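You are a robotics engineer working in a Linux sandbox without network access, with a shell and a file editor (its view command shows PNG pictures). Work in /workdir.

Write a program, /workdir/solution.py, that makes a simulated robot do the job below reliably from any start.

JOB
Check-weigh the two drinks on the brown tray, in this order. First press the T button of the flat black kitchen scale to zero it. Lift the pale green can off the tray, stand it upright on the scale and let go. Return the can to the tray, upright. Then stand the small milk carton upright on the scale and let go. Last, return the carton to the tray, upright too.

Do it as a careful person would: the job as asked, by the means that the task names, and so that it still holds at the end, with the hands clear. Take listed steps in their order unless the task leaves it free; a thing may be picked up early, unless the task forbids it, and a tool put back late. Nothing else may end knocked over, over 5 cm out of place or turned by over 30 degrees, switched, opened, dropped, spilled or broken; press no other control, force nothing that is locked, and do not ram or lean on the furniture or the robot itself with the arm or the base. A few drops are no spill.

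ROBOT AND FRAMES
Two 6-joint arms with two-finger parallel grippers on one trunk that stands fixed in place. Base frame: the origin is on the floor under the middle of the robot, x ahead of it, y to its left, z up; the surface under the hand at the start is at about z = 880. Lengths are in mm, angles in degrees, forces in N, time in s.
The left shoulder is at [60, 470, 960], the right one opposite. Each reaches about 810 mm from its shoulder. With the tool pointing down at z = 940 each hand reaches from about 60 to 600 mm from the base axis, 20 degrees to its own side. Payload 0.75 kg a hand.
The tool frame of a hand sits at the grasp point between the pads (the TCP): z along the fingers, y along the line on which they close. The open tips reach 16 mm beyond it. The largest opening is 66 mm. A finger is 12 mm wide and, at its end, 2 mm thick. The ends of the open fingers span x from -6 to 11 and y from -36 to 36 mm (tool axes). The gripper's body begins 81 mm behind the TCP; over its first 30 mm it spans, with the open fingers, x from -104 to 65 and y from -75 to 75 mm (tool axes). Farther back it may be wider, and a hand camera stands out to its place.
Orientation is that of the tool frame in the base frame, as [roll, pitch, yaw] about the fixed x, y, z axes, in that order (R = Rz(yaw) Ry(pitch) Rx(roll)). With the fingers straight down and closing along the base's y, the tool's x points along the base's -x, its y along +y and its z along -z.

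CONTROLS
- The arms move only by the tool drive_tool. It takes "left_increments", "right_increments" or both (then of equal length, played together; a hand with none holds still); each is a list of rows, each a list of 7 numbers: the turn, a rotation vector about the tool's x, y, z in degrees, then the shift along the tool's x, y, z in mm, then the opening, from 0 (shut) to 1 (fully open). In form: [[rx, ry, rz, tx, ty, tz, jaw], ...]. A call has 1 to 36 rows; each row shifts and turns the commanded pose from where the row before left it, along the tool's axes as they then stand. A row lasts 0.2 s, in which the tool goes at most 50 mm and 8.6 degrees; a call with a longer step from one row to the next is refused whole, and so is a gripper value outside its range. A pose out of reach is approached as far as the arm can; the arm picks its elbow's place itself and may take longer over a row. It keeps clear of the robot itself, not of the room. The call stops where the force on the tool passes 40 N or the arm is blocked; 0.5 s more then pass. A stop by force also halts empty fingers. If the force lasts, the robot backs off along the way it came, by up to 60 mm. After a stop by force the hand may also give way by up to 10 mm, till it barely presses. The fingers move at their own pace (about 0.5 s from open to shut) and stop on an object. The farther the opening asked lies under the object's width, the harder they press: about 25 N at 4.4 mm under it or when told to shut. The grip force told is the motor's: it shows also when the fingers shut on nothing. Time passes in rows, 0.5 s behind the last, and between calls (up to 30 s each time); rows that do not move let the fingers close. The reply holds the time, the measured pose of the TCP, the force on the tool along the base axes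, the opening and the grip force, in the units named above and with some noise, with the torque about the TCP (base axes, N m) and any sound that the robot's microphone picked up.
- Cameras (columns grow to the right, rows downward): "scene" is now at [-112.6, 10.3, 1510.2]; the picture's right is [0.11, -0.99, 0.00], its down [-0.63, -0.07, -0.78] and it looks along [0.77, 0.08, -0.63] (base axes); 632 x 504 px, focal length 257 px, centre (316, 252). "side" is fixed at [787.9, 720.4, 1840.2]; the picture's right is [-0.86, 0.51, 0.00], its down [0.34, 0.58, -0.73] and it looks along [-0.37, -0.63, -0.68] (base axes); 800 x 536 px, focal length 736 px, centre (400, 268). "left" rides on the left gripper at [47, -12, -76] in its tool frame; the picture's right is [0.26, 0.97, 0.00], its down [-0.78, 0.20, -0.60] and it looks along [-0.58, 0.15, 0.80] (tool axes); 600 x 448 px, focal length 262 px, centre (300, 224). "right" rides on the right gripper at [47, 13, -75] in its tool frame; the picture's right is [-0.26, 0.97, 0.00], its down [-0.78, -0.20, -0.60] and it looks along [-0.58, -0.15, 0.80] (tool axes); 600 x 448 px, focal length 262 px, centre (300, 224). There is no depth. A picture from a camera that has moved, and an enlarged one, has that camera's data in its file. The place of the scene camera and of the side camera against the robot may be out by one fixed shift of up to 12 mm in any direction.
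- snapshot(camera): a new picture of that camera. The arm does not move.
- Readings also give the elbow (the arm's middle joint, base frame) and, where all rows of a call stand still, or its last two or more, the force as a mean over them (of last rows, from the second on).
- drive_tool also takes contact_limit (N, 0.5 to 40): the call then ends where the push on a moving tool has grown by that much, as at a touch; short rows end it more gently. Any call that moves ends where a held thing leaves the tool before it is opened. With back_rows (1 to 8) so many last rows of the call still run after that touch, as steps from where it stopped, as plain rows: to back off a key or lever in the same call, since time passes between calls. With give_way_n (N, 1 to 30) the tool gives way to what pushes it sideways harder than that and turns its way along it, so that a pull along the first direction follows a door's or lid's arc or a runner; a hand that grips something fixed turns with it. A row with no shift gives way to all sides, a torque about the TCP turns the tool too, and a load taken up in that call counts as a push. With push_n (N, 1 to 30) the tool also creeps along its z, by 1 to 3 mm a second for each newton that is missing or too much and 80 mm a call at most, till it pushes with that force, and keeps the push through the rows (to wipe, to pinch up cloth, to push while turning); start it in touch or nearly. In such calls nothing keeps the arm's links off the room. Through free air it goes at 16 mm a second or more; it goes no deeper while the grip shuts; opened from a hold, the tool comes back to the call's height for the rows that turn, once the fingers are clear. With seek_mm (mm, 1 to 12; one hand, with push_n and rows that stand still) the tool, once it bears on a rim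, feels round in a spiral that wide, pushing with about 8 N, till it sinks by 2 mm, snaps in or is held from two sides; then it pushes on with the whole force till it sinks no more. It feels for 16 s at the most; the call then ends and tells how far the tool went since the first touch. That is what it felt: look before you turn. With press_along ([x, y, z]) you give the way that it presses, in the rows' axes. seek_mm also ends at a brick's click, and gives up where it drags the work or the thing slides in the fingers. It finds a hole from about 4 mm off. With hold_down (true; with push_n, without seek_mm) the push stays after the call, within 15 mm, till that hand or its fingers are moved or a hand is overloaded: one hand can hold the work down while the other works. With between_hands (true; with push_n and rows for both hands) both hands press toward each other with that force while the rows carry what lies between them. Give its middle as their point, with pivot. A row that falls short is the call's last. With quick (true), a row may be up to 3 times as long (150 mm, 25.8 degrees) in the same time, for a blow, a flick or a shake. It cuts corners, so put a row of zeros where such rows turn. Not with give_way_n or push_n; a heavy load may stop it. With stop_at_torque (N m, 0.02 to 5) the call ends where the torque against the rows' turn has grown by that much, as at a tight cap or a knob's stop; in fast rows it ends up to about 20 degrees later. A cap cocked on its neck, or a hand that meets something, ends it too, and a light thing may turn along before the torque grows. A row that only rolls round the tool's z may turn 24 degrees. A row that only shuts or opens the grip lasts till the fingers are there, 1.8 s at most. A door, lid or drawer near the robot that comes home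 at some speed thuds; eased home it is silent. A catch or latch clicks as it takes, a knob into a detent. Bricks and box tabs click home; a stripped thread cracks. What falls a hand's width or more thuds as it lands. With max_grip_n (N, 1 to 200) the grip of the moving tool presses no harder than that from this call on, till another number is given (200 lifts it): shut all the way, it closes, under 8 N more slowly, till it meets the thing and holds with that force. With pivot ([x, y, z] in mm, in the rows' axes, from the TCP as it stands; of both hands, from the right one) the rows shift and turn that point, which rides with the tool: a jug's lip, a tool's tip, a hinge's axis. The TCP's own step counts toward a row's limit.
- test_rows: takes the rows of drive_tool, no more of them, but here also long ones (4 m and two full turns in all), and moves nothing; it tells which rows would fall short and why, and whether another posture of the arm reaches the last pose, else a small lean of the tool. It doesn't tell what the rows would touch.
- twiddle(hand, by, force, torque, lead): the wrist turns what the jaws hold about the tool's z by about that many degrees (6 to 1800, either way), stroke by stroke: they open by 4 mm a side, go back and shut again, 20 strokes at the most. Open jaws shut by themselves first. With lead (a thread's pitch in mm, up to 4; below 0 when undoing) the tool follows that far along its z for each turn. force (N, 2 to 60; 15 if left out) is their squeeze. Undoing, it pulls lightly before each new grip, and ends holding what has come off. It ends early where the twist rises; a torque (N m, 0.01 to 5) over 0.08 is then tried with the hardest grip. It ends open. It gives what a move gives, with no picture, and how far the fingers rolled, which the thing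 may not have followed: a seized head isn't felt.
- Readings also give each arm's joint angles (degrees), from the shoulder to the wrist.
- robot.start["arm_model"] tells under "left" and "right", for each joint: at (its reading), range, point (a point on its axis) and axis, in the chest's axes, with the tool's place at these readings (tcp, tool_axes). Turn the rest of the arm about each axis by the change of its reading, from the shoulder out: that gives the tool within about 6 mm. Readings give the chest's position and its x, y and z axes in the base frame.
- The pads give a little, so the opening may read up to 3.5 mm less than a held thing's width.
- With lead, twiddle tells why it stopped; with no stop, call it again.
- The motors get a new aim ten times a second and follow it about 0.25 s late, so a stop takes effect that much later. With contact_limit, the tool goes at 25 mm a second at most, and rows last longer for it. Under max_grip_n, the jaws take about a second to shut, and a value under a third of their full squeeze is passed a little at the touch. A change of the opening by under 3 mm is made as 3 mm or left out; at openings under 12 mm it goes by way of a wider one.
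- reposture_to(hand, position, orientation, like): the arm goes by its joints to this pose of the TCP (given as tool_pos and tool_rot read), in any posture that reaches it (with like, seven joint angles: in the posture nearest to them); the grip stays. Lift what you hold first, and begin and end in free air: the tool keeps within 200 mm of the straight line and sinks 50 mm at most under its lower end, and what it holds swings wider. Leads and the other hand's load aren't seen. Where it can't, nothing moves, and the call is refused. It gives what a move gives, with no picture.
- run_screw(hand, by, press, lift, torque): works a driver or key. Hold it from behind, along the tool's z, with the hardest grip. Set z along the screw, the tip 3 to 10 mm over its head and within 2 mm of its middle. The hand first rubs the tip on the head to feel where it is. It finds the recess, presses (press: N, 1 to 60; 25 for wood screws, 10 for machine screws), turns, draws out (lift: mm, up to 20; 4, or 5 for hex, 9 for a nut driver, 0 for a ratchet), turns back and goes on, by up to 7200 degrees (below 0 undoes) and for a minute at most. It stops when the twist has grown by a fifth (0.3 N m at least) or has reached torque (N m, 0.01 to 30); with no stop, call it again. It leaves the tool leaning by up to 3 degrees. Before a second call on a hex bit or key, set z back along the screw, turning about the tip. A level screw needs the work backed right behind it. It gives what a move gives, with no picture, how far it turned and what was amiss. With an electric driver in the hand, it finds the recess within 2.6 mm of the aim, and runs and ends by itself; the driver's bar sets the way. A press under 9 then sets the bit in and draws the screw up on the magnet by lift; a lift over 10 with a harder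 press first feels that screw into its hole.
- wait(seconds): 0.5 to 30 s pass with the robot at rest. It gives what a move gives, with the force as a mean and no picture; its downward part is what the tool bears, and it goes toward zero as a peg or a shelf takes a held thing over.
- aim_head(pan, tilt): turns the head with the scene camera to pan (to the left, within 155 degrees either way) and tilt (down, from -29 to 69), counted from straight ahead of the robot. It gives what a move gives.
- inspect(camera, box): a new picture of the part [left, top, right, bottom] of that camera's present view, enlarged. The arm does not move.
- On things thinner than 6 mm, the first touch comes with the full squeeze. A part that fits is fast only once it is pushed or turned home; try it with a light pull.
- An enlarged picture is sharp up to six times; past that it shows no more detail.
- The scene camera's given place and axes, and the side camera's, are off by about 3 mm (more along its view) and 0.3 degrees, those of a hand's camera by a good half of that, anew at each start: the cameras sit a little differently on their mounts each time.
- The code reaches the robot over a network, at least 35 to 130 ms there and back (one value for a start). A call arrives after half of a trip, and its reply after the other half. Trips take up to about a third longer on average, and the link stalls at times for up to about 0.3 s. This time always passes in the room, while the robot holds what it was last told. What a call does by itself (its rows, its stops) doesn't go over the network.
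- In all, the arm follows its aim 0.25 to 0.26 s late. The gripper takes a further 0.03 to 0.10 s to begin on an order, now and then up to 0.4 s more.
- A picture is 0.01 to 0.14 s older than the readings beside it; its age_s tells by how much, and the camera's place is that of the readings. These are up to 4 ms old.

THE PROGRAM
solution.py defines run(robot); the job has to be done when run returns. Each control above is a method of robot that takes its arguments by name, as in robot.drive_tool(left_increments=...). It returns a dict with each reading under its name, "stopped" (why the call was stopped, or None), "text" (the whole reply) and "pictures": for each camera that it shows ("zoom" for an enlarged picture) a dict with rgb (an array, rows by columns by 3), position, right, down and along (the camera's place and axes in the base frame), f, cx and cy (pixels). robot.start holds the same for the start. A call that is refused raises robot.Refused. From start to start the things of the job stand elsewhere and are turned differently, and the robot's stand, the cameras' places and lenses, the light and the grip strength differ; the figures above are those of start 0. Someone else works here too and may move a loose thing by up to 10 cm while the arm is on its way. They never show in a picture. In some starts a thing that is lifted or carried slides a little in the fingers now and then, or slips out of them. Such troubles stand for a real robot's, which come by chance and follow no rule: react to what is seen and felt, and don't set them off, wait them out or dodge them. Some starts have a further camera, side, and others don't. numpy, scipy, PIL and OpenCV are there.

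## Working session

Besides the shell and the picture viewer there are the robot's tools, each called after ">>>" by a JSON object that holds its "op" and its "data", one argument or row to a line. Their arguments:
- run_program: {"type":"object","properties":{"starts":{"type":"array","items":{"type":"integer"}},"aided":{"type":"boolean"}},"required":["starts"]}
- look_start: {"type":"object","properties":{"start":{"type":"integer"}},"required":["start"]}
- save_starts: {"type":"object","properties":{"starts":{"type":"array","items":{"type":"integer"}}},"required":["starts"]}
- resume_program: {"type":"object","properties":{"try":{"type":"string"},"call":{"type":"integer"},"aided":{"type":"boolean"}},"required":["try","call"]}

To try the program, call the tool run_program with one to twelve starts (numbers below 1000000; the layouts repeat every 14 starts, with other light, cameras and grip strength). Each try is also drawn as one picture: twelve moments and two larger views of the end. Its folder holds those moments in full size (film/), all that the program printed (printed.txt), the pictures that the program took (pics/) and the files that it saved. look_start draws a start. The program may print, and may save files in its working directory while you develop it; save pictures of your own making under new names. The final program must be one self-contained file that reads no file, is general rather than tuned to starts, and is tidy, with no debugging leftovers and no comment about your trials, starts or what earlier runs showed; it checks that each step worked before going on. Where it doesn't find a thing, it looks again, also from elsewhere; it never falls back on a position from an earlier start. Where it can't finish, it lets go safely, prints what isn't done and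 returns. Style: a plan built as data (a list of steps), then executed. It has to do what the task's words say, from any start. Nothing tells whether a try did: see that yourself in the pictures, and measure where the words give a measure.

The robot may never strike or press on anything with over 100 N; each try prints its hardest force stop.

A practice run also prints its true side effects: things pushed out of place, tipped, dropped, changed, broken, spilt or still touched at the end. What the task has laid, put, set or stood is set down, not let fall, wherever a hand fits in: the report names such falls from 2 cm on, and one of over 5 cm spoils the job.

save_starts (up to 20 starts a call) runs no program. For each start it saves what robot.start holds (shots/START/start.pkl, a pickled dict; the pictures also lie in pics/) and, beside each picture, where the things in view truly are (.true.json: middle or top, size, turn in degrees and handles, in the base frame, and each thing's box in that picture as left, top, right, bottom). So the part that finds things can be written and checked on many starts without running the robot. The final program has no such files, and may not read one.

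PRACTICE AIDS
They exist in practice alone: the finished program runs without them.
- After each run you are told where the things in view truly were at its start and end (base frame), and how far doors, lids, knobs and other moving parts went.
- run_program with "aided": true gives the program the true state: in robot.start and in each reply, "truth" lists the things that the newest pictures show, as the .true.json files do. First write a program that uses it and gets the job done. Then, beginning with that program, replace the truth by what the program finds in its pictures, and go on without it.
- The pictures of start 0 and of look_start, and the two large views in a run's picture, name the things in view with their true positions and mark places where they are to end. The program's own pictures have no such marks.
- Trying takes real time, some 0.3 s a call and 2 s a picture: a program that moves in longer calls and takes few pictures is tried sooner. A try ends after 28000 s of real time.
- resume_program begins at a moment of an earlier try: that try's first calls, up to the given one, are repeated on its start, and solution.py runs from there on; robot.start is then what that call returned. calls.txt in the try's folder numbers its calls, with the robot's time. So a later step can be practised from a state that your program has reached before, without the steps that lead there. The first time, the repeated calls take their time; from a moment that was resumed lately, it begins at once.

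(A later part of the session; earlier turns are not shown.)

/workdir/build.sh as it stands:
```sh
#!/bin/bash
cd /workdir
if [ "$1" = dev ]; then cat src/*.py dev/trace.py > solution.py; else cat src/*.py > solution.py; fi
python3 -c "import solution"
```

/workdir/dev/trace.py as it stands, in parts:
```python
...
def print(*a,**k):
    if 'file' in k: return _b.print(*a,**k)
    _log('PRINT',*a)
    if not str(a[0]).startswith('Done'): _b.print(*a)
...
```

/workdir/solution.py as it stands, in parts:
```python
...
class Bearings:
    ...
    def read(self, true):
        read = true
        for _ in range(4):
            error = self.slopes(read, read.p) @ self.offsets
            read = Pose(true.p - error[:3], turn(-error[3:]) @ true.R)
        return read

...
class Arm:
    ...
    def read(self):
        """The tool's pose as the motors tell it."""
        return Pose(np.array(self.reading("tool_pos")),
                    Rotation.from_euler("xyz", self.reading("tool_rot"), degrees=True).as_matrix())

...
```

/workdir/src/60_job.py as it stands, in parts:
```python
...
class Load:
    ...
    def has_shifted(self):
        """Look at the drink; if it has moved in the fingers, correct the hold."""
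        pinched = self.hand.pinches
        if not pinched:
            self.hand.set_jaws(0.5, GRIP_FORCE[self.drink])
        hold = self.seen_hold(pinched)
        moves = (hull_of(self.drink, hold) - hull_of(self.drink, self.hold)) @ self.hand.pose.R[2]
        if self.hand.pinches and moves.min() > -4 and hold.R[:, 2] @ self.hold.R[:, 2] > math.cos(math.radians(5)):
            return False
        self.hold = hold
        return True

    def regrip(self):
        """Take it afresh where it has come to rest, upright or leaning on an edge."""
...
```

View /workdir/v/a.png

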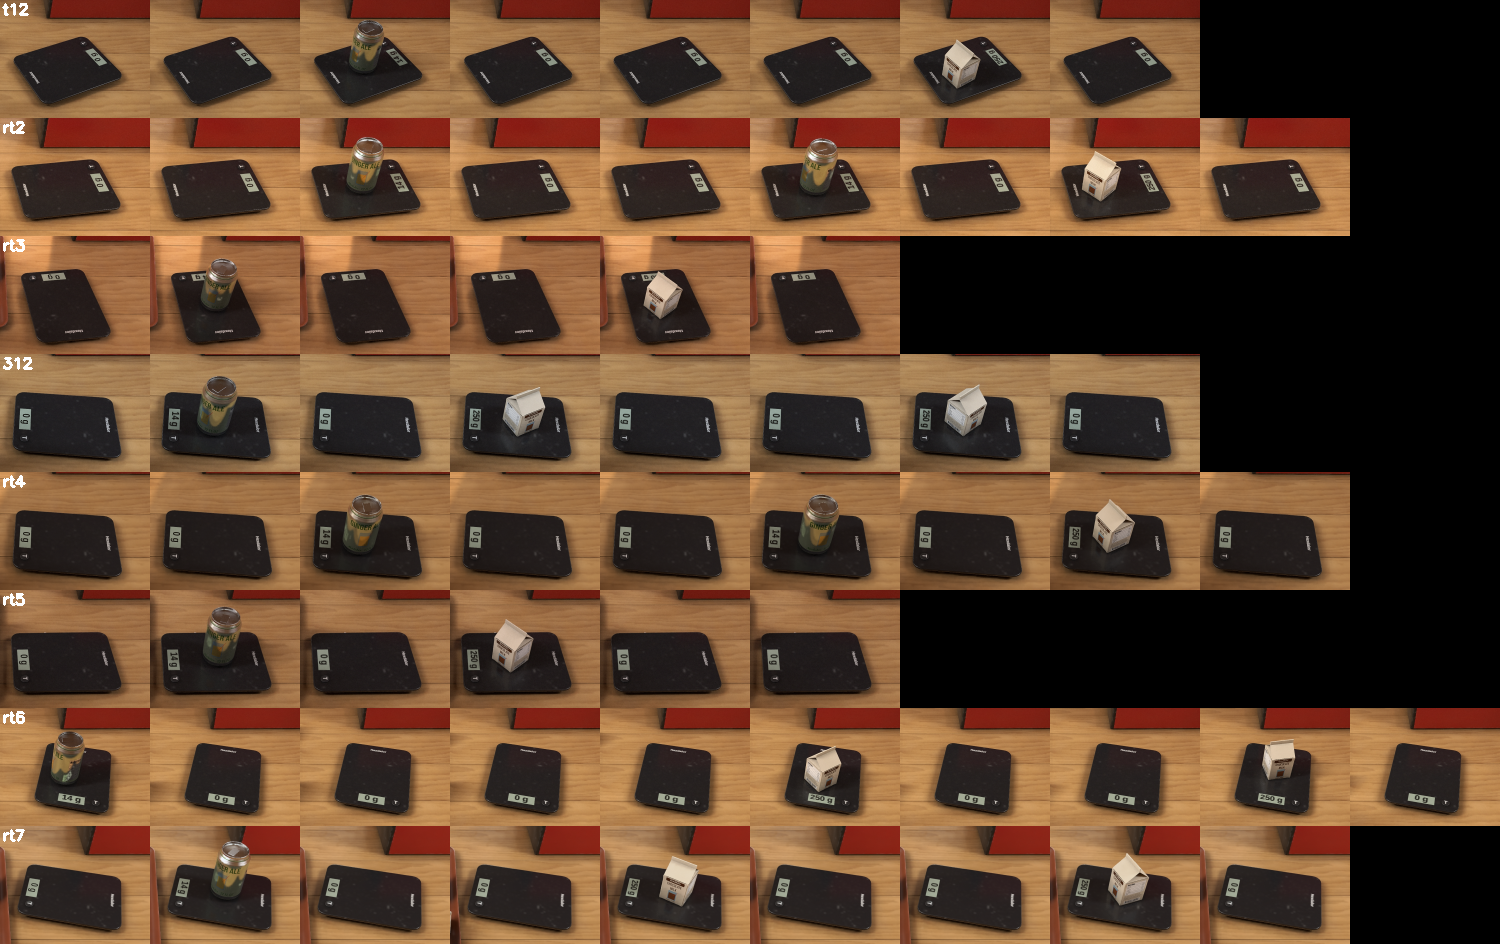

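```bash
cd /workdir && python3 - <<'EOF'
f='src/60_job.py'; import glob
for f in glob.glob('src/*.py'):
    s=open(f).read(); a='''            return False
        self.hold = hold
        return True
'''
    if a in s:
        open(f,'w').write(s.replace(a,'''            return False
        print(f"The {self.drink.name} has slid in the fingers.")
        self.hold = hold
        return True
''')); print(f)
EOF
./build.sh; awk 'length>120' solution.py; diff solution_v42.py solution.py; grep -nE "truth|open\(|pickle|trace|start [0-9]" solution.py; python3 -m pyflakes solution.py 2>&1 | head
```

```text
src/60_job.py
495a496,500
> class Worktop:
>     """Its origin lies on its front edge, which runs along y."""
>     name = "worktop"
> 
> 
716a722,723
> 
> 
728a736
> BUTTON_GAP = 15.0           # between a carried drink and the middle of the T button, so as never to land on that
796a805,808
> def button_of(scale):
>     return scale.p + scale.R @ Scale.button
> 
> 
812c824
<     """Chooses the hand, the grip and a low route round the other drink."""
---
>     """Chooses the hand, the grip and a low route round the other drink and the T button."""
816a829,830
>         self.button, self.button_room = button_of(self.scale), shape.radius + BUTTON_GAP
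>         self.brink = places[Worktop].p[0] + shape.radius        # a drink that slips must land on the worktop
906a921,931
>     def detours(self, start, end):
>         """Lists of corners on the way: none or one round the other drink, and one more where the T button is near."""
>         rounds = [[self.other.p + radius * level(angle)] for radius in (105, 135, 170) for angle in range(0, 360, 30)]
>         for vias in [[]] + rounds:
>             yield vias
>             for number, (a, b) in enumerate(zip([start.p, *vias], [*vias, end.p])):
>                 ahead, aside = level(heading(b - a)), level(heading(b - a) + 90)
>                 if 0 < (self.button - a) @ ahead < apart(a, b) and abs((self.button - a) @ aside) < self.button_room:
>                     for side in (1.25, -1.25):
>                         yield [*vias[:number], self.button + side * self.button_room * aside, *vias[number:]]
> 
909d933
<         detours = [[self.other.p + radius * level(angle)] for radius in (105, 135, 170) for angle in range(0, 360, 30)]
911c935,937
<         for vias in [[]] + detours:
---
>         for vias in self.detours(start, end):
>             if any(via[0] < self.brink for via in vias):
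>                 continue
916a943
>             cost += sum(max(0.0, self.button_room - apart(foot, self.button)) for foot in feet)
1160a1188,1195
>     def find_front_edge(self):
>         """The worktop ends where the picture turns dark, on the way from the tray toward the robot."""
>         xs = hull_of(Tray, self.places[Tray])[:, 0].min() - np.arange(28, 230, 2)
>         points = np.array([[[x, y, WORKTOP] for y in range(-300, 301, 20)] for x in xs])
>         shades = np.median(View.sample(self.whole.rgb.mean(2, dtype=np.float32), self.whole.project(points)), axis=1)
>         edge = xs[np.argmax(shades < 0.78 * np.median(shades[:10]))]
>         self.places[Worktop] = Pose(np.array([edge, 0.0, WORKTOP]), np.eye(3))
> 
1372a1408
>         print(f"The {self.drink.name} has slid in the fingers.")
1402a1439
>         self.clicks_at_zero = None  # how many clicks had been heard when the scale was zeroed
1431a1469
>         self.room.find_front_edge()
1457a1496,1500
>     @property
>     def zeroed(self):
>         """Whether the T button has been pressed, and not knocked since."""
>         return self.link.clicks == self.clicks_at_zero
> 
1459,1460c1502
<         clicks = []
<         self.persist(lambda: clicks.append(self.press_once()), lambda: any(clicks))
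---
>         self.persist(self.press_once, lambda: self.zeroed)
1466c1508
<             return Pose(scale.p + scale.R @ Scale.button + 12 * UP - R @ FINGERTIP - back * R[:, 2], R)
---
>             return Pose(button_of(scale) + 12 * UP - R @ FINGERTIP - back * R[:, 2], R)
1479c1521
<         button = scale.p + scale.R @ Scale.button
---
>         button = button_of(scale)
1506c1548
<         return True
---
>         self.clicks_at_zero = self.link.clicks
1509a1552,1561
>     def weigh(self, drink):
>         """Stand a drink on the zeroed scale; start over if the T button was knocked on the way."""
>         for _ in range(3):
>             if not self.zeroed:
>                 self.put_in_order()
>             self.stand(drink, Scale)
>             if self.zeroed:
>                 return
>         raise Trouble("the scale does not stay zeroed")
> 
1599c1651,1652
<     def check_tray(self):
---
>     def put_in_order(self):
>         """See to it that both drinks stand on the tray and the empty scale is zeroed."""
1602a1656,1658
>         if not self.zeroed:
>             print("Zeroing again: the T button has been knocked.")
>             self.press_tare()
1620c1676
<     Step("stand the can on the scale and let go", Job.stand, (Can, Scale)),
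---
>     Step("stand the can on the scale and let go", Job.weigh, (Can,)),
1622c1678
<     Step("stand the carton on the scale and let go", Job.stand, (Carton, Scale)),
---
>     Step("stand the carton on the scale and let go", Job.weigh, (Carton,)),
1624c1680
<     Step("check that both drinks stand on the tray", Job.check_tray, ()),
---
>     Step("check that both drinks stand on the tray and the scale is zeroed", Job.put_in_order, ()),
python3.13: No module named pyflakes
```

>>> {"op": "run_program", "data": {
  "starts": [324,325,326,327,328,329,330,331,332,333,334,335]
}}

```text
start 324: the program ran to its end; ended at 634 s after 453 calls; force stops 0; side effects: none; picture: runs/048_start324/film.png
truly, at the start (base frame, mm): kitchen scale tare button middle [543.0, -273.0, 899.0], slid to -0.0 (shut 0.0, open 2.0); empty soda can middle [480.0, 120.0, 945.0], turned -90.0 degrees; kitchen scale middle [477.0, -195.0, 889.0], turned 8.0 degrees; mess tray middle [480.0, 170.0, 890.0], turned 0.0 degrees; chocolate milk carton middle [480.0, 250.0, 933.0], turned -90.0 degrees; orange middle [354.0, -685.0, 918.0], turned -39.0 degrees; orange middle [356.0, -782.0, 920.0], turned -171.0 degrees; orange middle [366.0, -610.0, 921.0], turned -101.0 degrees; orange middle [451.0, -708.0, 919.0], turned 135.0 degrees; orange crate middle [440.0, -770.0, 935.0], turned -94.0 degrees; orange middle [335.0, -854.0, 919.0], turned 124.0 degrees; orange middle [453.0, -780.0, 920.0], turned 53.0 degrees; orange middle [440.0, -628.0, 919.0], turned -52.0 degrees; orange middle [440.0, -865.0, 920.0], turned -141.0 degrees; orange middle [340.0, -941.0, 921.0], turned -107.0 degrees; orange middle [542.0, -617.0, 921.0], turned 125.0 degrees
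truly, at the end (base frame, mm): kitchen scale tare button middle [543.0, -273.0, 899.0], slid to -0.0 (shut 0.0, open 2.0); empty soda can middle [418.0, 104.0, 945.0], turned -159.0 degrees; kitchen scale middle [477.0, -195.0, 889.0], turned 8.0 degrees; mess tray middle [480.0, 170.0, 890.0], turned 0.0 degrees; chocolate milk carton middle [393.0, 238.0, 933.0], turned -86.0 degrees; orange middle [366.0, -610.0, 921.0], turned -101.0 degrees; orange middle [354.0, -685.0, 918.0], turned -39.0 degrees; orange middle [440.0, -628.0, 919.0], turned -52.0 degrees
truly, parts that move: kitchen scale tare button slides from 0 (shut) to 2 (open) mm: -0 at the start, -0 to 2 on the way, -0 at the end; bread bin lid turns from 0 (shut) to 78 (open) degrees: -0 at the start, -0 to -0 on the way, -0 at the end; third island back left drawer slides from 0 (shut) to 260 (open) mm: 0 at the start, 0 to 0 on the way, 0 at the end
Done: find the tray, the scale and the drinks.
Done: take bearings with the left hand.
Done: take bearings with the right hand.
Done: press the T button.
Done: stand the can on the scale and let go.
Done: return the can to the tray.
Done: stand the carton on the scale and let go.
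The carton has slid in the fingers.
The carton has slid in the fingers.
Done: return the carton to the tray.
Done: check that both drinks stand on the tray and the scale is zeroed.

start 325: the program ran to its end; ended at 527 s after 388 calls; force stops 0; side effects: none; picture: runs/048_start325/film.png
truly, at the start (base frame, mm): kitchen scale tare button middle [463.0, -124.0, 899.0], slid to -0.0 (shut 0.0, open 2.0); empty soda can middle [480.0, 20.0, 945.0], turned -90.0 degrees; kitchen scale middle [384.0, -189.0, 889.0], turned 97.0 degrees; mess tray middle [480.0, 70.0, 890.0], turned 0.0 degrees; chocolate milk carton middle [480.0, 150.0, 933.0], turned -90.0 degrees; orange middle [366.0, -709.0, 921.0], turned -101.0 degrees; orange middle [354.0, -785.0, 918.0], turned -39.0 degrees; orange middle [440.0, -728.0, 919.0], turned -52.0 degrees; orange middle [356.0, -882.0, 920.0], turned -171.0 degrees; orange middle [451.0, -808.0, 919.0], turned 135.0 degrees; orange crate middle [440.0, -870.0, 935.0], turned -94.0 degrees; orange middle [453.0, -880.0, 920.0], turned 53.0 degrees; orange middle [336.0, -954.0, 919.0], turned 124.0 degrees; orange middle [543.0, -717.0, 921.0], turned 125.0 degrees; orange middle [440.0, -965.0, 920.0], turned -141.0 degrees; orange middle [340.0, -1040.0, 921.0], turned -107.0 degrees
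truly, at the end (base frame, mm): kitchen scale tare button middle [441.0, -194.0, 899.0], slid to -0.0 (shut 0.0, open 2.0); empty soda can middle [483.0, 23.0, 945.0], turned -89.0 degrees; kitchen scale middle [359.0, -255.0, 889.0], turned 94.0 degrees; mess tray middle [480.0, 70.0, 890.0], turned 0.0 degrees; chocolate milk carton middle [390.0, 119.0, 933.0], turned -144.0 degrees; salad spinner crank middle [284.0, 700.0, 947.0], turned to 0.0 degrees (shut 0.0, open 360.0); orange middle [366.0, -709.0, 921.0], turned -101.0 degrees
truly, parts that move: kitchen scale tare button slides from 0 (shut) to 2 (open) mm: -0 at the start, -0 to 2 on the way, -0 at the end; salad spinner crank turns from 0 (shut) to 360 (open) degrees: 0 at the start, 0 to 0 on the way, 0 at the end
Done: find the tray, the scale and the drinks.
Done: take bearings with the left hand.
Done: take bearings with the right hand.
Trying again: the right hand does not see the scale where it was.
Done: press the T button.
Done: stand the can on the scale and let go.
Done: return the can to the tray.
Done: stand the carton on the scale and let go.
Done: return the carton to the tray.
Done: check that both drinks stand on the tray and the scale is zeroed.

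start 326: the program ran to its end; ended at 481 s after 348 calls; force stops 0; side effects: none; picture: runs/048_start326/film.png
truly, at the start (base frame, mm): kitchen scale tare button middle [345.0, -69.0, 899.0], slid to -0.0 (shut 0.0, open 2.0); empty soda can middle [480.0, 120.0, 945.0], turned -90.0 degrees; kitchen scale middle [392.0, -160.0, 889.0], turned 175.0 degrees; mess tray middle [480.0, 170.0, 890.0], turned 0.0 degrees; chocolate milk carton middle [480.0, 250.0, 933.0], turned -90.0 degrees
truly, at the end (base frame, mm): kitchen scale tare button middle [345.0, -69.0, 899.0], slid to -0.0 (shut 0.0, open 2.0); empty soda can middle [483.0, 122.0, 945.0], turned -89.0 degrees; kitchen scale middle [392.0, -160.0, 889.0], turned 175.0 degrees; mess tray middle [480.0, 170.0, 890.0], turned 0.0 degrees; chocolate milk carton middle [450.0, 238.0, 933.0], turned -80.0 degrees; orange middle [366.0, -610.0, 921.0], turned -101.0 degrees; orange middle [440.0, -628.0, 919.0], turned -52.0 degrees; orange middle [354.0, -685.0, 918.0], turned -39.0 degrees
truly, parts that move: kitchen scale tare button slides from 0 (shut) to 2 (open) mm: -0 at the start, -0 to 2 on the way, -0 at the end; third island back left drawer slides from 0 (shut) to 260 (open) mm: 0 at the start, 0 to 0 on the way, 0 at the end
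Done: find the tray, the scale and the drinks.
Done: take bearings with the left hand.
Done: take bearings with the right hand.
Done: press the T button.
Done: stand the can on the scale and let go.
Done: return the can to the tray.
Done: stand the carton on the scale and let go.
Done: return the carton to the tray.
Done: check that both drinks stand on the tray and the scale is zeroed.

start 327: the program ran to its end; ended at 453 s after 339 calls; force stops 0; side effects: none; picture: runs/048_start327/film.png
truly, at the start (base frame, mm): kitchen scale tare button middle [357.0, -57.0, 899.0], slid to -0.0 (shut 0.0, open 2.0); empty soda can middle [480.0, 70.0, 945.0], turned -90.0 degrees; kitchen scale middle [413.0, -142.0, 889.0], turned -179.0 degrees; mess tray middle [480.0, 120.0, 890.0], turned 0.0 degrees; chocolate milk carton middle [480.0, 200.0, 933.0], turned -90.0 degrees
truly, at the end (base frame, mm): kitchen scale tare button middle [357.0, -57.0, 899.0], slid to -0.0 (shut 0.0, open 2.0); empty soda can middle [449.0, 58.0, 945.0], turned -105.0 degrees; kitchen scale middle [413.0, -142.0, 889.0], turned -179.0 degrees; mess tray middle [480.0, 120.0, 890.0], turned 0.0 degrees; chocolate milk carton middle [484.0, 185.0, 933.0], turned -148.0 degrees; orange middle [366.0, -659.0, 921.0], turned -101.0 degrees; orange middle [440.0, -678.0, 919.0], turned -52.0 degrees; orange middle [354.0, -735.0, 918.0], turned -39.0 degrees
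truly, parts that move: kitchen scale tare button slides from 0 (shut) to 2 (open) mm: -0 at the start, -0 to 2 on the way, -0 at the end; salad spinner crank turns from 0 (shut) to 360 (open) degrees: 0 at the start, 0 to 0 on the way, 0 at the end
Done: find the tray, the scale and the drinks.
Done: take bearings with the left hand.
Done: take bearings with the right hand.
Done: press the T button.
Done: stand the can on the scale and let go.
Done: return the can to the tray.
The carton has slid in the fingers.
Done: stand the carton on the scale and let go.
The carton has slid in the fingers.
Done: return the carton to the tray.
Done: check that both drinks stand on the tray and the scale is zeroed.

start 328: the program ran to its end; ended at 584 s after 393 calls; force stops 0; side effects: none; picture: runs/048_start328/film.png
truly, at the start (base frame, mm): kitchen scale tare button middle [386.0, -205.0, 899.0], slid to -0.0 (shut 0.0, open 2.0); empty soda can middle [530.0, 120.0, 945.0], turned -90.0 degrees; kitchen scale middle [483.0, -172.0, 889.0], turned -104.0 degrees; mess tray middle [530.0, 170.0, 890.0], turned 0.0 degrees; chocolate milk carton middle [530.0, 250.0, 933.0], turned -90.0 degrees
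truly, at the end (base frame, mm): kitchen scale tare button middle [387.0, -205.0, 899.0], slid to -0.0 (shut 0.0, open 2.0); empty soda can middle [417.0, 103.0, 945.0], turned -125.0 degrees; kitchen scale middle [483.0, -172.0, 889.0], turned -104.0 degrees; mess tray middle [530.0, 170.0, 890.0], turned 0.0 degrees; chocolate milk carton middle [643.0, 102.0, 933.0], turned -21.0 degrees; orange middle [416.0, -610.0, 921.0], turned -101.0 degrees; orange middle [404.0, -685.0, 918.0], turned -39.0 degrees; orange middle [490.0, -628.0, 919.0], turned -52.0 degrees
truly, parts that move: kitchen scale tare button slides from 0 (shut) to 2 (open) mm: -0 at the start, -0 to 2 on the way, -0 at the end; third island back left drawer slides from 0 (shut) to 260 (open) mm: 0 at the start, 0 to 0 on the way, 0 at the end; bread bin lid turns from 0 (shut) to 78 (open) degrees: -0 at the start, -0 to -0 on the way, -0 at the end; scale platter slides from -1 (shut) to 16 (open) mm: -0 at the start, -0 to -0 on the way, -0 at the end
Done: find the tray, the scale and the drinks.
Done: take bearings with the left hand.
Done: take bearings with the right hand.
Done: press the T button.
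Done: stand the can on the scale and let go.
Done: return the can to the tray.
Done: stand the carton on the scale and let go.
Done: return the carton to the tray.
Done: check that both drinks stand on the tray and the scale is zeroed.

start 329: the program ran to its end; ended at 501 s after 365 calls; force stops 0; side effects: none; picture: runs/048_start329/film.png
truly, at the start (base frame, mm): kitchen scale tare button middle [445.0, -100.0, 899.0], slid to -0.0 (shut 0.0, open 2.0); empty soda can middle [480.0, 20.0, 945.0], turned -90.0 degrees; kitchen scale middle [478.0, -197.0, 889.0], turned 166.0 degrees; mess tray middle [480.0, 70.0, 890.0], turned 0.0 degrees; chocolate milk carton middle [480.0, 150.0, 933.0], turned -90.0 degrees; orange middle [366.0, -709.0, 921.0], turned -101.0 degrees; orange middle [354.0, -785.0, 918.0], turned -39.0 degrees; orange middle [440.0, -728.0, 919.0], turned -52.0 degrees; orange middle [356.0, -882.0, 920.0], turned -171.0 degrees; orange middle [451.0, -808.0, 919.0], turned 135.0 degrees; orange crate middle [440.0, -870.0, 935.0], turned -94.0 degrees; orange middle [453.0, -880.0, 920.0], turned 53.0 degrees; orange middle [336.0, -954.0, 919.0], turned 124.0 degrees; orange middle [543.0, -717.0, 921.0], turned 125.0 degrees; orange middle [440.0, -965.0, 920.0], turned -141.0 degrees; orange middle [340.0, -1040.0, 921.0], turned -107.0 degrees
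truly, at the end (base frame, mm): kitchen scale tare button middle [445.0, -100.0, 899.0], slid to -0.0 (shut 0.0, open 2.0); empty soda can middle [485.0, 21.0, 945.0], turned -90.0 degrees; kitchen scale middle [478.0, -197.0, 889.0], turned 166.0 degrees; mess tray middle [480.0, 70.0, 890.0], turned 0.0 degrees; chocolate milk carton middle [391.0, 135.0, 933.0], turned -131.0 degrees; salad spinner crank middle [284.0, 700.0, 947.0], turned to 0.0 degrees (shut 0.0, open 360.0); orange middle [366.0, -709.0, 921.0], turned -101.0 degrees
truly, parts that move: kitchen scale tare button slides from 0 (shut) to 2 (open) mm: -0 at the start, -0 to 2 on the way, -0 at the end; salad spinner crank turns from 0 (shut) to 360 (open) degrees: 0 at the start, 0 to 0 on the way, 0 at the end; bread bin lid turns from 0 (shut) to 78 (open) degrees: -0 at the start, -0 to -0 on the way, -0 at the end
Done: find the tray, the scale and the drinks.
Done: take bearings with the left hand.
Done: take bearings with the right hand.
Done: press the T button.
Done: stand the can on the scale and let go.
Done: return the can to the tray.
Done: stand the carton on the scale and let go.
Done: return the carton to the tray.
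Done: check that both drinks stand on the tray and the scale is zeroed.

start 330: the program ran to its end; ended at 428 s after 323 calls; force stops 0; side effects: none; picture: runs/048_start330/film.png
truly, at the start (base frame, mm): kitchen scale tare button middle [338.0, -125.0, 899.0], slid to -0.0 (shut 0.0, open 2.0); empty soda can middle [480.0, 120.0, 945.0], turned -90.0 degrees; kitchen scale middle [440.0, -114.0, 889.0], turned -117.0 degrees; mess tray middle [480.0, 170.0, 890.0], turned 0.0 degrees; chocolate milk carton middle [480.0, 250.0, 933.0], turned -90.0 degrees
truly, at the end (base frame, mm): kitchen scale tare button middle [338.0, -125.0, 899.0], slid to -0.0 (shut 0.0, open 2.0); empty soda can middle [483.0, 104.0, 945.0], turned -91.0 degrees; kitchen scale middle [440.0, -114.0, 889.0], turned -117.0 degrees; mess tray middle [480.0, 170.0, 890.0], turned 0.0 degrees; chocolate milk carton middle [477.0, 236.0, 933.0], turned -93.0 degrees; orange middle [366.0, -610.0, 921.0], turned -101.0 degrees; orange middle [354.0, -685.0, 918.0], turned -39.0 degrees; orange middle [440.0, -628.0, 919.0], turned -52.0 degrees
truly, parts that move: kitchen scale tare button slides from 0 (shut) to 2 (open) mm: -0 at the start, -0 to 2 on the way, -0 at the end; bread bin lid turns from 0 (shut) to 78 (open) degrees: -0 at the start, -0 to -0 on the way, -0 at the end
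Done: find the tray, the scale and the drinks.
Done: take bearings with the left hand.
Done: take bearings with the right hand.
Done: press the T button.
Done: stand the can on the scale and let go.
Done: return the can to the tray.
Done: stand the carton on the scale and let go.
Done: return the carton to the tray.
Done: check that both drinks stand on the tray and the scale is zeroed.

start 331: the program ran to its end; ended at 495 s after 369 calls; force stops 0; side effects: none; picture: runs/048_start331/film.png
truly, at the start (base frame, mm): kitchen scale tare button middle [410.0, -365.0, 899.0], slid to -0.0 (shut 0.0, open 2.0); empty soda can middle [480.0, 20.0, 945.0], turned -90.0 degrees; kitchen scale middle [387.0, -265.0, 889.0], turned -20.0 degrees; mess tray middle [480.0, 70.0, 890.0], turned 0.0 degrees; chocolate milk carton middle [480.0, 150.0, 933.0], turned -90.0 degrees
truly, at the end (base frame, mm): kitchen scale tare button middle [410.0, -365.0, 899.0], slid to -0.0 (shut 0.0, open 2.0); empty soda can middle [483.0, 25.0, 945.0], turned -89.0 degrees; kitchen scale middle [387.0, -265.0, 889.0], turned -20.0 degrees; mess tray middle [480.0, 70.0, 890.0], turned 0.0 degrees; chocolate milk carton middle [393.0, 119.0, 933.0], turned -54.0 degrees; salad spinner crank middle [284.0, 700.0, 947.0], turned to 0.0 degrees (shut 0.0, open 360.0); orange middle [366.0, -710.0, 921.0], turned -101.0 degrees
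truly, parts that move: kitchen scale tare button slides from 0 (shut) to 2 (open) mm: -0 at the start, -0 to 2 on the way, -0 at the end; salad spinner crank turns from 0 (shut) to 360 (open) degrees: 0 at the start, 0 to 0 on the way, 0 at the end; salad spinner lid turns from 0 (shut) to 105 (open) degrees: -0 at the start, -0 to -0 on the way, -0 at the end; third island back left drawer slides from 0 (shut) to 260 (open) mm: 0 at the start, 0 to 0 on the way, 0 at the end; bread bin lid turns from 0 (shut) to 78 (open) degrees: -0 at the start, -0 to -0 on the way, -0 at the end
Done: find the tray, the scale and the drinks.
Done: take bearings with the left hand.
Done: take bearings with the right hand.
Done: press the T button.
Done: stand the can on the scale and let go.
Done: return the can to the tray.
Done: stand the carton on the scale and let go.
Done: return the carton to the tray.
Done: check that both drinks stand on the tray and the scale is zeroed.

start 332: the program ran to its end; ended at 513 s after 361 calls; force stops 0; side effects: none; picture: runs/048_start332/film.png
truly, at the start (base frame, mm): kitchen scale tare button middle [429.0, -57.0, 899.0], slid to -0.0 (shut 0.0, open 2.0); empty soda can middle [480.0, 120.0, 945.0], turned -90.0 degrees; kitchen scale middle [352.0, -124.0, 889.0], turned 98.0 degrees; mess tray middle [480.0, 170.0, 890.0], turned 0.0 degrees; chocolate milk carton middle [480.0, 250.0, 933.0], turned -90.0 degrees
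truly, at the end (base frame, mm): kitchen scale tare button middle [472.0, -107.0, 899.0], slid to -0.0 (shut 0.0, open 2.0); empty soda can middle [481.0, 108.0, 945.0], turned -91.0 degrees; kitchen scale middle [395.0, -174.0, 889.0], turned 98.0 degrees; mess tray middle [480.0, 170.0, 890.0], turned 0.0 degrees; chocolate milk carton middle [448.0, 240.0, 933.0], turned -83.0 degrees; orange middle [366.0, -609.0, 921.0], turned -101.0 degrees; orange middle [440.0, -628.0, 919.0], turned -52.0 degrees; orange middle [354.0, -685.0, 918.0], turned -39.0 degrees
truly, parts that move: kitchen scale tare button slides from 0 (shut) to 2 (open) mm: -0 at the start, -0 to 2 on the way, -0 at the end; bread bin lid turns from 0 (shut) to 78 (open) degrees: -0 at the start, -0 to -0 on the way, -0 at the end
Done: find the tray, the scale and the drinks.
Done: take bearings with the left hand.
Done: take bearings with the right hand.
Trying again: the left hand does not see the scale where it was.
Done: press the T button.
Done: stand the can on the scale and let go.
Done: return the can to the tray.
Done: stand the carton on the scale and let go.
Done: return the carton to the tray.
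Done: check that both drinks stand on the tray and the scale is zeroed.

start 333: the program ran to its end; ended at 513 s after 377 calls; force stops 0; side effects: none; picture: runs/048_start333/film.png
truly, at the start (base frame, mm): kitchen scale tare button middle [393.0, -222.0, 899.0], slid to -0.0 (shut 0.0, open 2.0); empty soda can middle [480.0, 120.0, 945.0], turned -90.0 degrees; kitchen scale middle [459.0, -144.0, 889.0], turned -73.0 degrees; mess tray middle [480.0, 170.0, 890.0], turned 0.0 degrees; chocolate milk carton middle [480.0, 250.0, 933.0], turned -90.0 degrees
truly, at the end (base frame, mm): kitchen scale tare button middle [393.0, -222.0, 899.0], slid to -0.0 (shut 0.0, open 2.0); empty soda can middle [421.0, 106.0, 945.0], turned -137.0 degrees; kitchen scale middle [459.0, -144.0, 889.0], turned -73.0 degrees; mess tray middle [480.0, 170.0, 890.0], turned 0.0 degrees; chocolate milk carton middle [425.0, 239.0, 933.0], turned -96.0 degrees; orange middle [366.0, -609.0, 921.0], turned -101.0 degrees; orange middle [354.0, -685.0, 918.0], turned -39.0 degrees; orange middle [440.0, -628.0, 919.0], turned -52.0 degrees
truly, parts that move: kitchen scale tare button slides from 0 (shut) to 2 (open) mm: -0 at the start, -0 to 2 on the way, -0 at the end; bread bin lid turns from 0 (shut) to 78 (open) degrees: -0 at the start, -0 to -0 on the way, -0 at the end; third island back left drawer slides from 0 (shut) to 260 (open) mm: 0 at the start, 0 to 0 on the way, 0 at the end
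Done: find the tray, the scale and the drinks.
Done: take bearings with the left hand.
Done: take bearings with the right hand.
Done: press the T button.
Trying again: the left hand does not see the can where it was.
Done: stand the can on the scale and let go.
Done: return the can to the tray.
The carton has slid in the fingers.
The carton has slid in the fingers.
Done: stand the carton on the scale and let go.
The carton has slid in the fingers.
Done: return the carton to the tray.
Done: check that both drinks stand on the tray and the scale is zeroed.

start 334: the program ran to its end; ended at 598 s after 413 calls; force stops 0; side effects: none; picture: runs/048_start334/film.png
truly, at the start (base frame, mm): kitchen scale tare button middle [557.0, -240.0, 899.0], slid to -0.0 (shut 0.0, open 2.0); empty soda can middle [530.0, 120.0, 945.0], turned -90.0 degrees; kitchen scale middle [472.0, -184.0, 889.0], turned 24.0 degrees; mess tray middle [530.0, 170.0, 890.0], turned 0.0 degrees; chocolate milk carton middle [530.0, 250.0, 933.0], turned -90.0 degrees; orange middle [404.0, -685.0, 918.0], turned -39.0 degrees; orange middle [406.0, -782.0, 920.0], turned -171.0 degrees; orange middle [416.0, -610.0, 921.0], turned -101.0 degrees; orange middle [385.0, -854.0, 919.0], turned 124.0 degrees; orange middle [501.0, -708.0, 919.0], turned 135.0 degrees; orange crate middle [490.0, -770.0, 935.0], turned -94.0 degrees; orange middle [490.0, -628.0, 919.0], turned -52.0 degrees; orange middle [503.0, -780.0, 920.0], turned 53.0 degrees; orange middle [490.0, -865.0, 920.0], turned -141.0 degrees; orange middle [390.0, -941.0, 921.0], turned -107.0 degrees; orange middle [592.0, -617.0, 921.0], turned 125.0 degrees
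truly, at the end (base frame, mm): kitchen scale tare button middle [557.0, -240.0, 899.0], slid to -0.0 (shut 0.0, open 2.0); empty soda can middle [416.0, 109.0, 945.0], turned -87.0 degrees; kitchen scale middle [472.0, -184.0, 889.0], turned 24.0 degrees; mess tray middle [530.0, 170.0, 890.0], turned 0.0 degrees; chocolate milk carton middle [646.0, 104.0, 933.0], turned -109.0 degrees; orange middle [416.0, -610.0, 921.0], turned -101.0 degrees; orange middle [404.0, -685.0, 918.0], turned -39.0 degrees; orange middle [490.0, -628.0, 919.0], turned -52.0 degrees
truly, parts that move: kitchen scale tare button slides from 0 (shut) to 2 (open) mm: -0 at the start, -0 to 2 on the way, -0 at the end; third island back left drawer slides from 0 (shut) to 260 (open) mm: 0 at the start, 0 to 0 on the way, 0 at the end; bread bin lid turns from 0 (shut) to 78 (open) degrees: -0 at the start, -0 to -0 on the way, -0 at the end; scale platter slides from -1 (shut) to 16 (open) mm: -0 at the start, -0 to -0 on the way, -0 at the end
Done: find the tray, the scale and the drinks.
Done: take bearings with the left hand.
Done: take bearings with the right hand.
Done: press the T button.
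Done: stand the can on the scale and let go.
Done: return the can to the tray.
Done: stand the carton on the scale and let go.
Done: return the carton to the tray.
Done: check that both drinks stand on the tray and the scale is zeroed.

start 335: the program ran to its end; ended at 522 s after 379 calls; force stops 0; side effects: none; picture: runs/048_start335/film.png
truly, at the start (base frame, mm): kitchen scale tare button middle [340.0, -243.0, 899.0], slid to -0.0 (shut 0.0, open 2.0); empty soda can middle [480.0, 20.0, 945.0], turned -90.0 degrees; kitchen scale middle [442.0, -252.0, 889.0], turned -128.0 degrees; mess tray middle [480.0, 70.0, 890.0], turned 0.0 degrees; chocolate milk carton middle [480.0, 150.0, 933.0], turned -90.0 degrees
truly, at the end (base frame, mm): kitchen scale tare button middle [340.0, -243.0, 899.0], slid to -0.0 (shut 0.0, open 2.0); empty soda can middle [483.0, 25.0, 945.0], turned -89.0 degrees; kitchen scale middle [442.0, -252.0, 889.0], turned -128.0 degrees; mess tray middle [480.0, 70.0, 890.0], turned 0.0 degrees; chocolate milk carton middle [391.0, 112.0, 933.0], turned -144.0 degrees; salad spinner crank middle [284.0, 700.0, 947.0], turned to 0.0 degrees (shut 0.0, open 360.0); orange middle [366.0, -710.0, 921.0], turned -101.0 degrees
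truly, parts that move: kitchen scale tare button slides from 0 (shut) to 2 (open) mm: -0 at the start, -0 to 2 on the way, -0 at the end; salad spinner crank turns from 0 (shut) to 360 (open) degrees: 0 at the start, 0 to 0 on the way, 0 at the end; third island back left drawer slides from 0 (shut) to 260 (open) mm: 0 at the start, 0 to 0 on the way, 0 at the end; bread bin lid turns from 0 (shut) to 78 (open) degrees: -0 at the start, -0 to -0 on the way, -0 at the end
Done: find the tray, the scale and the drinks.
Done: take bearings with the left hand.
Done: take bearings with the right hand.
Done: press the T button.
Done: stand the can on the scale and let go.
Done: return the can to the tray.
Done: stand the carton on the scale and let go.
Done: return the carton to the tray.
Done: check that both drinks stand on the tray and the scale is zeroed.
```

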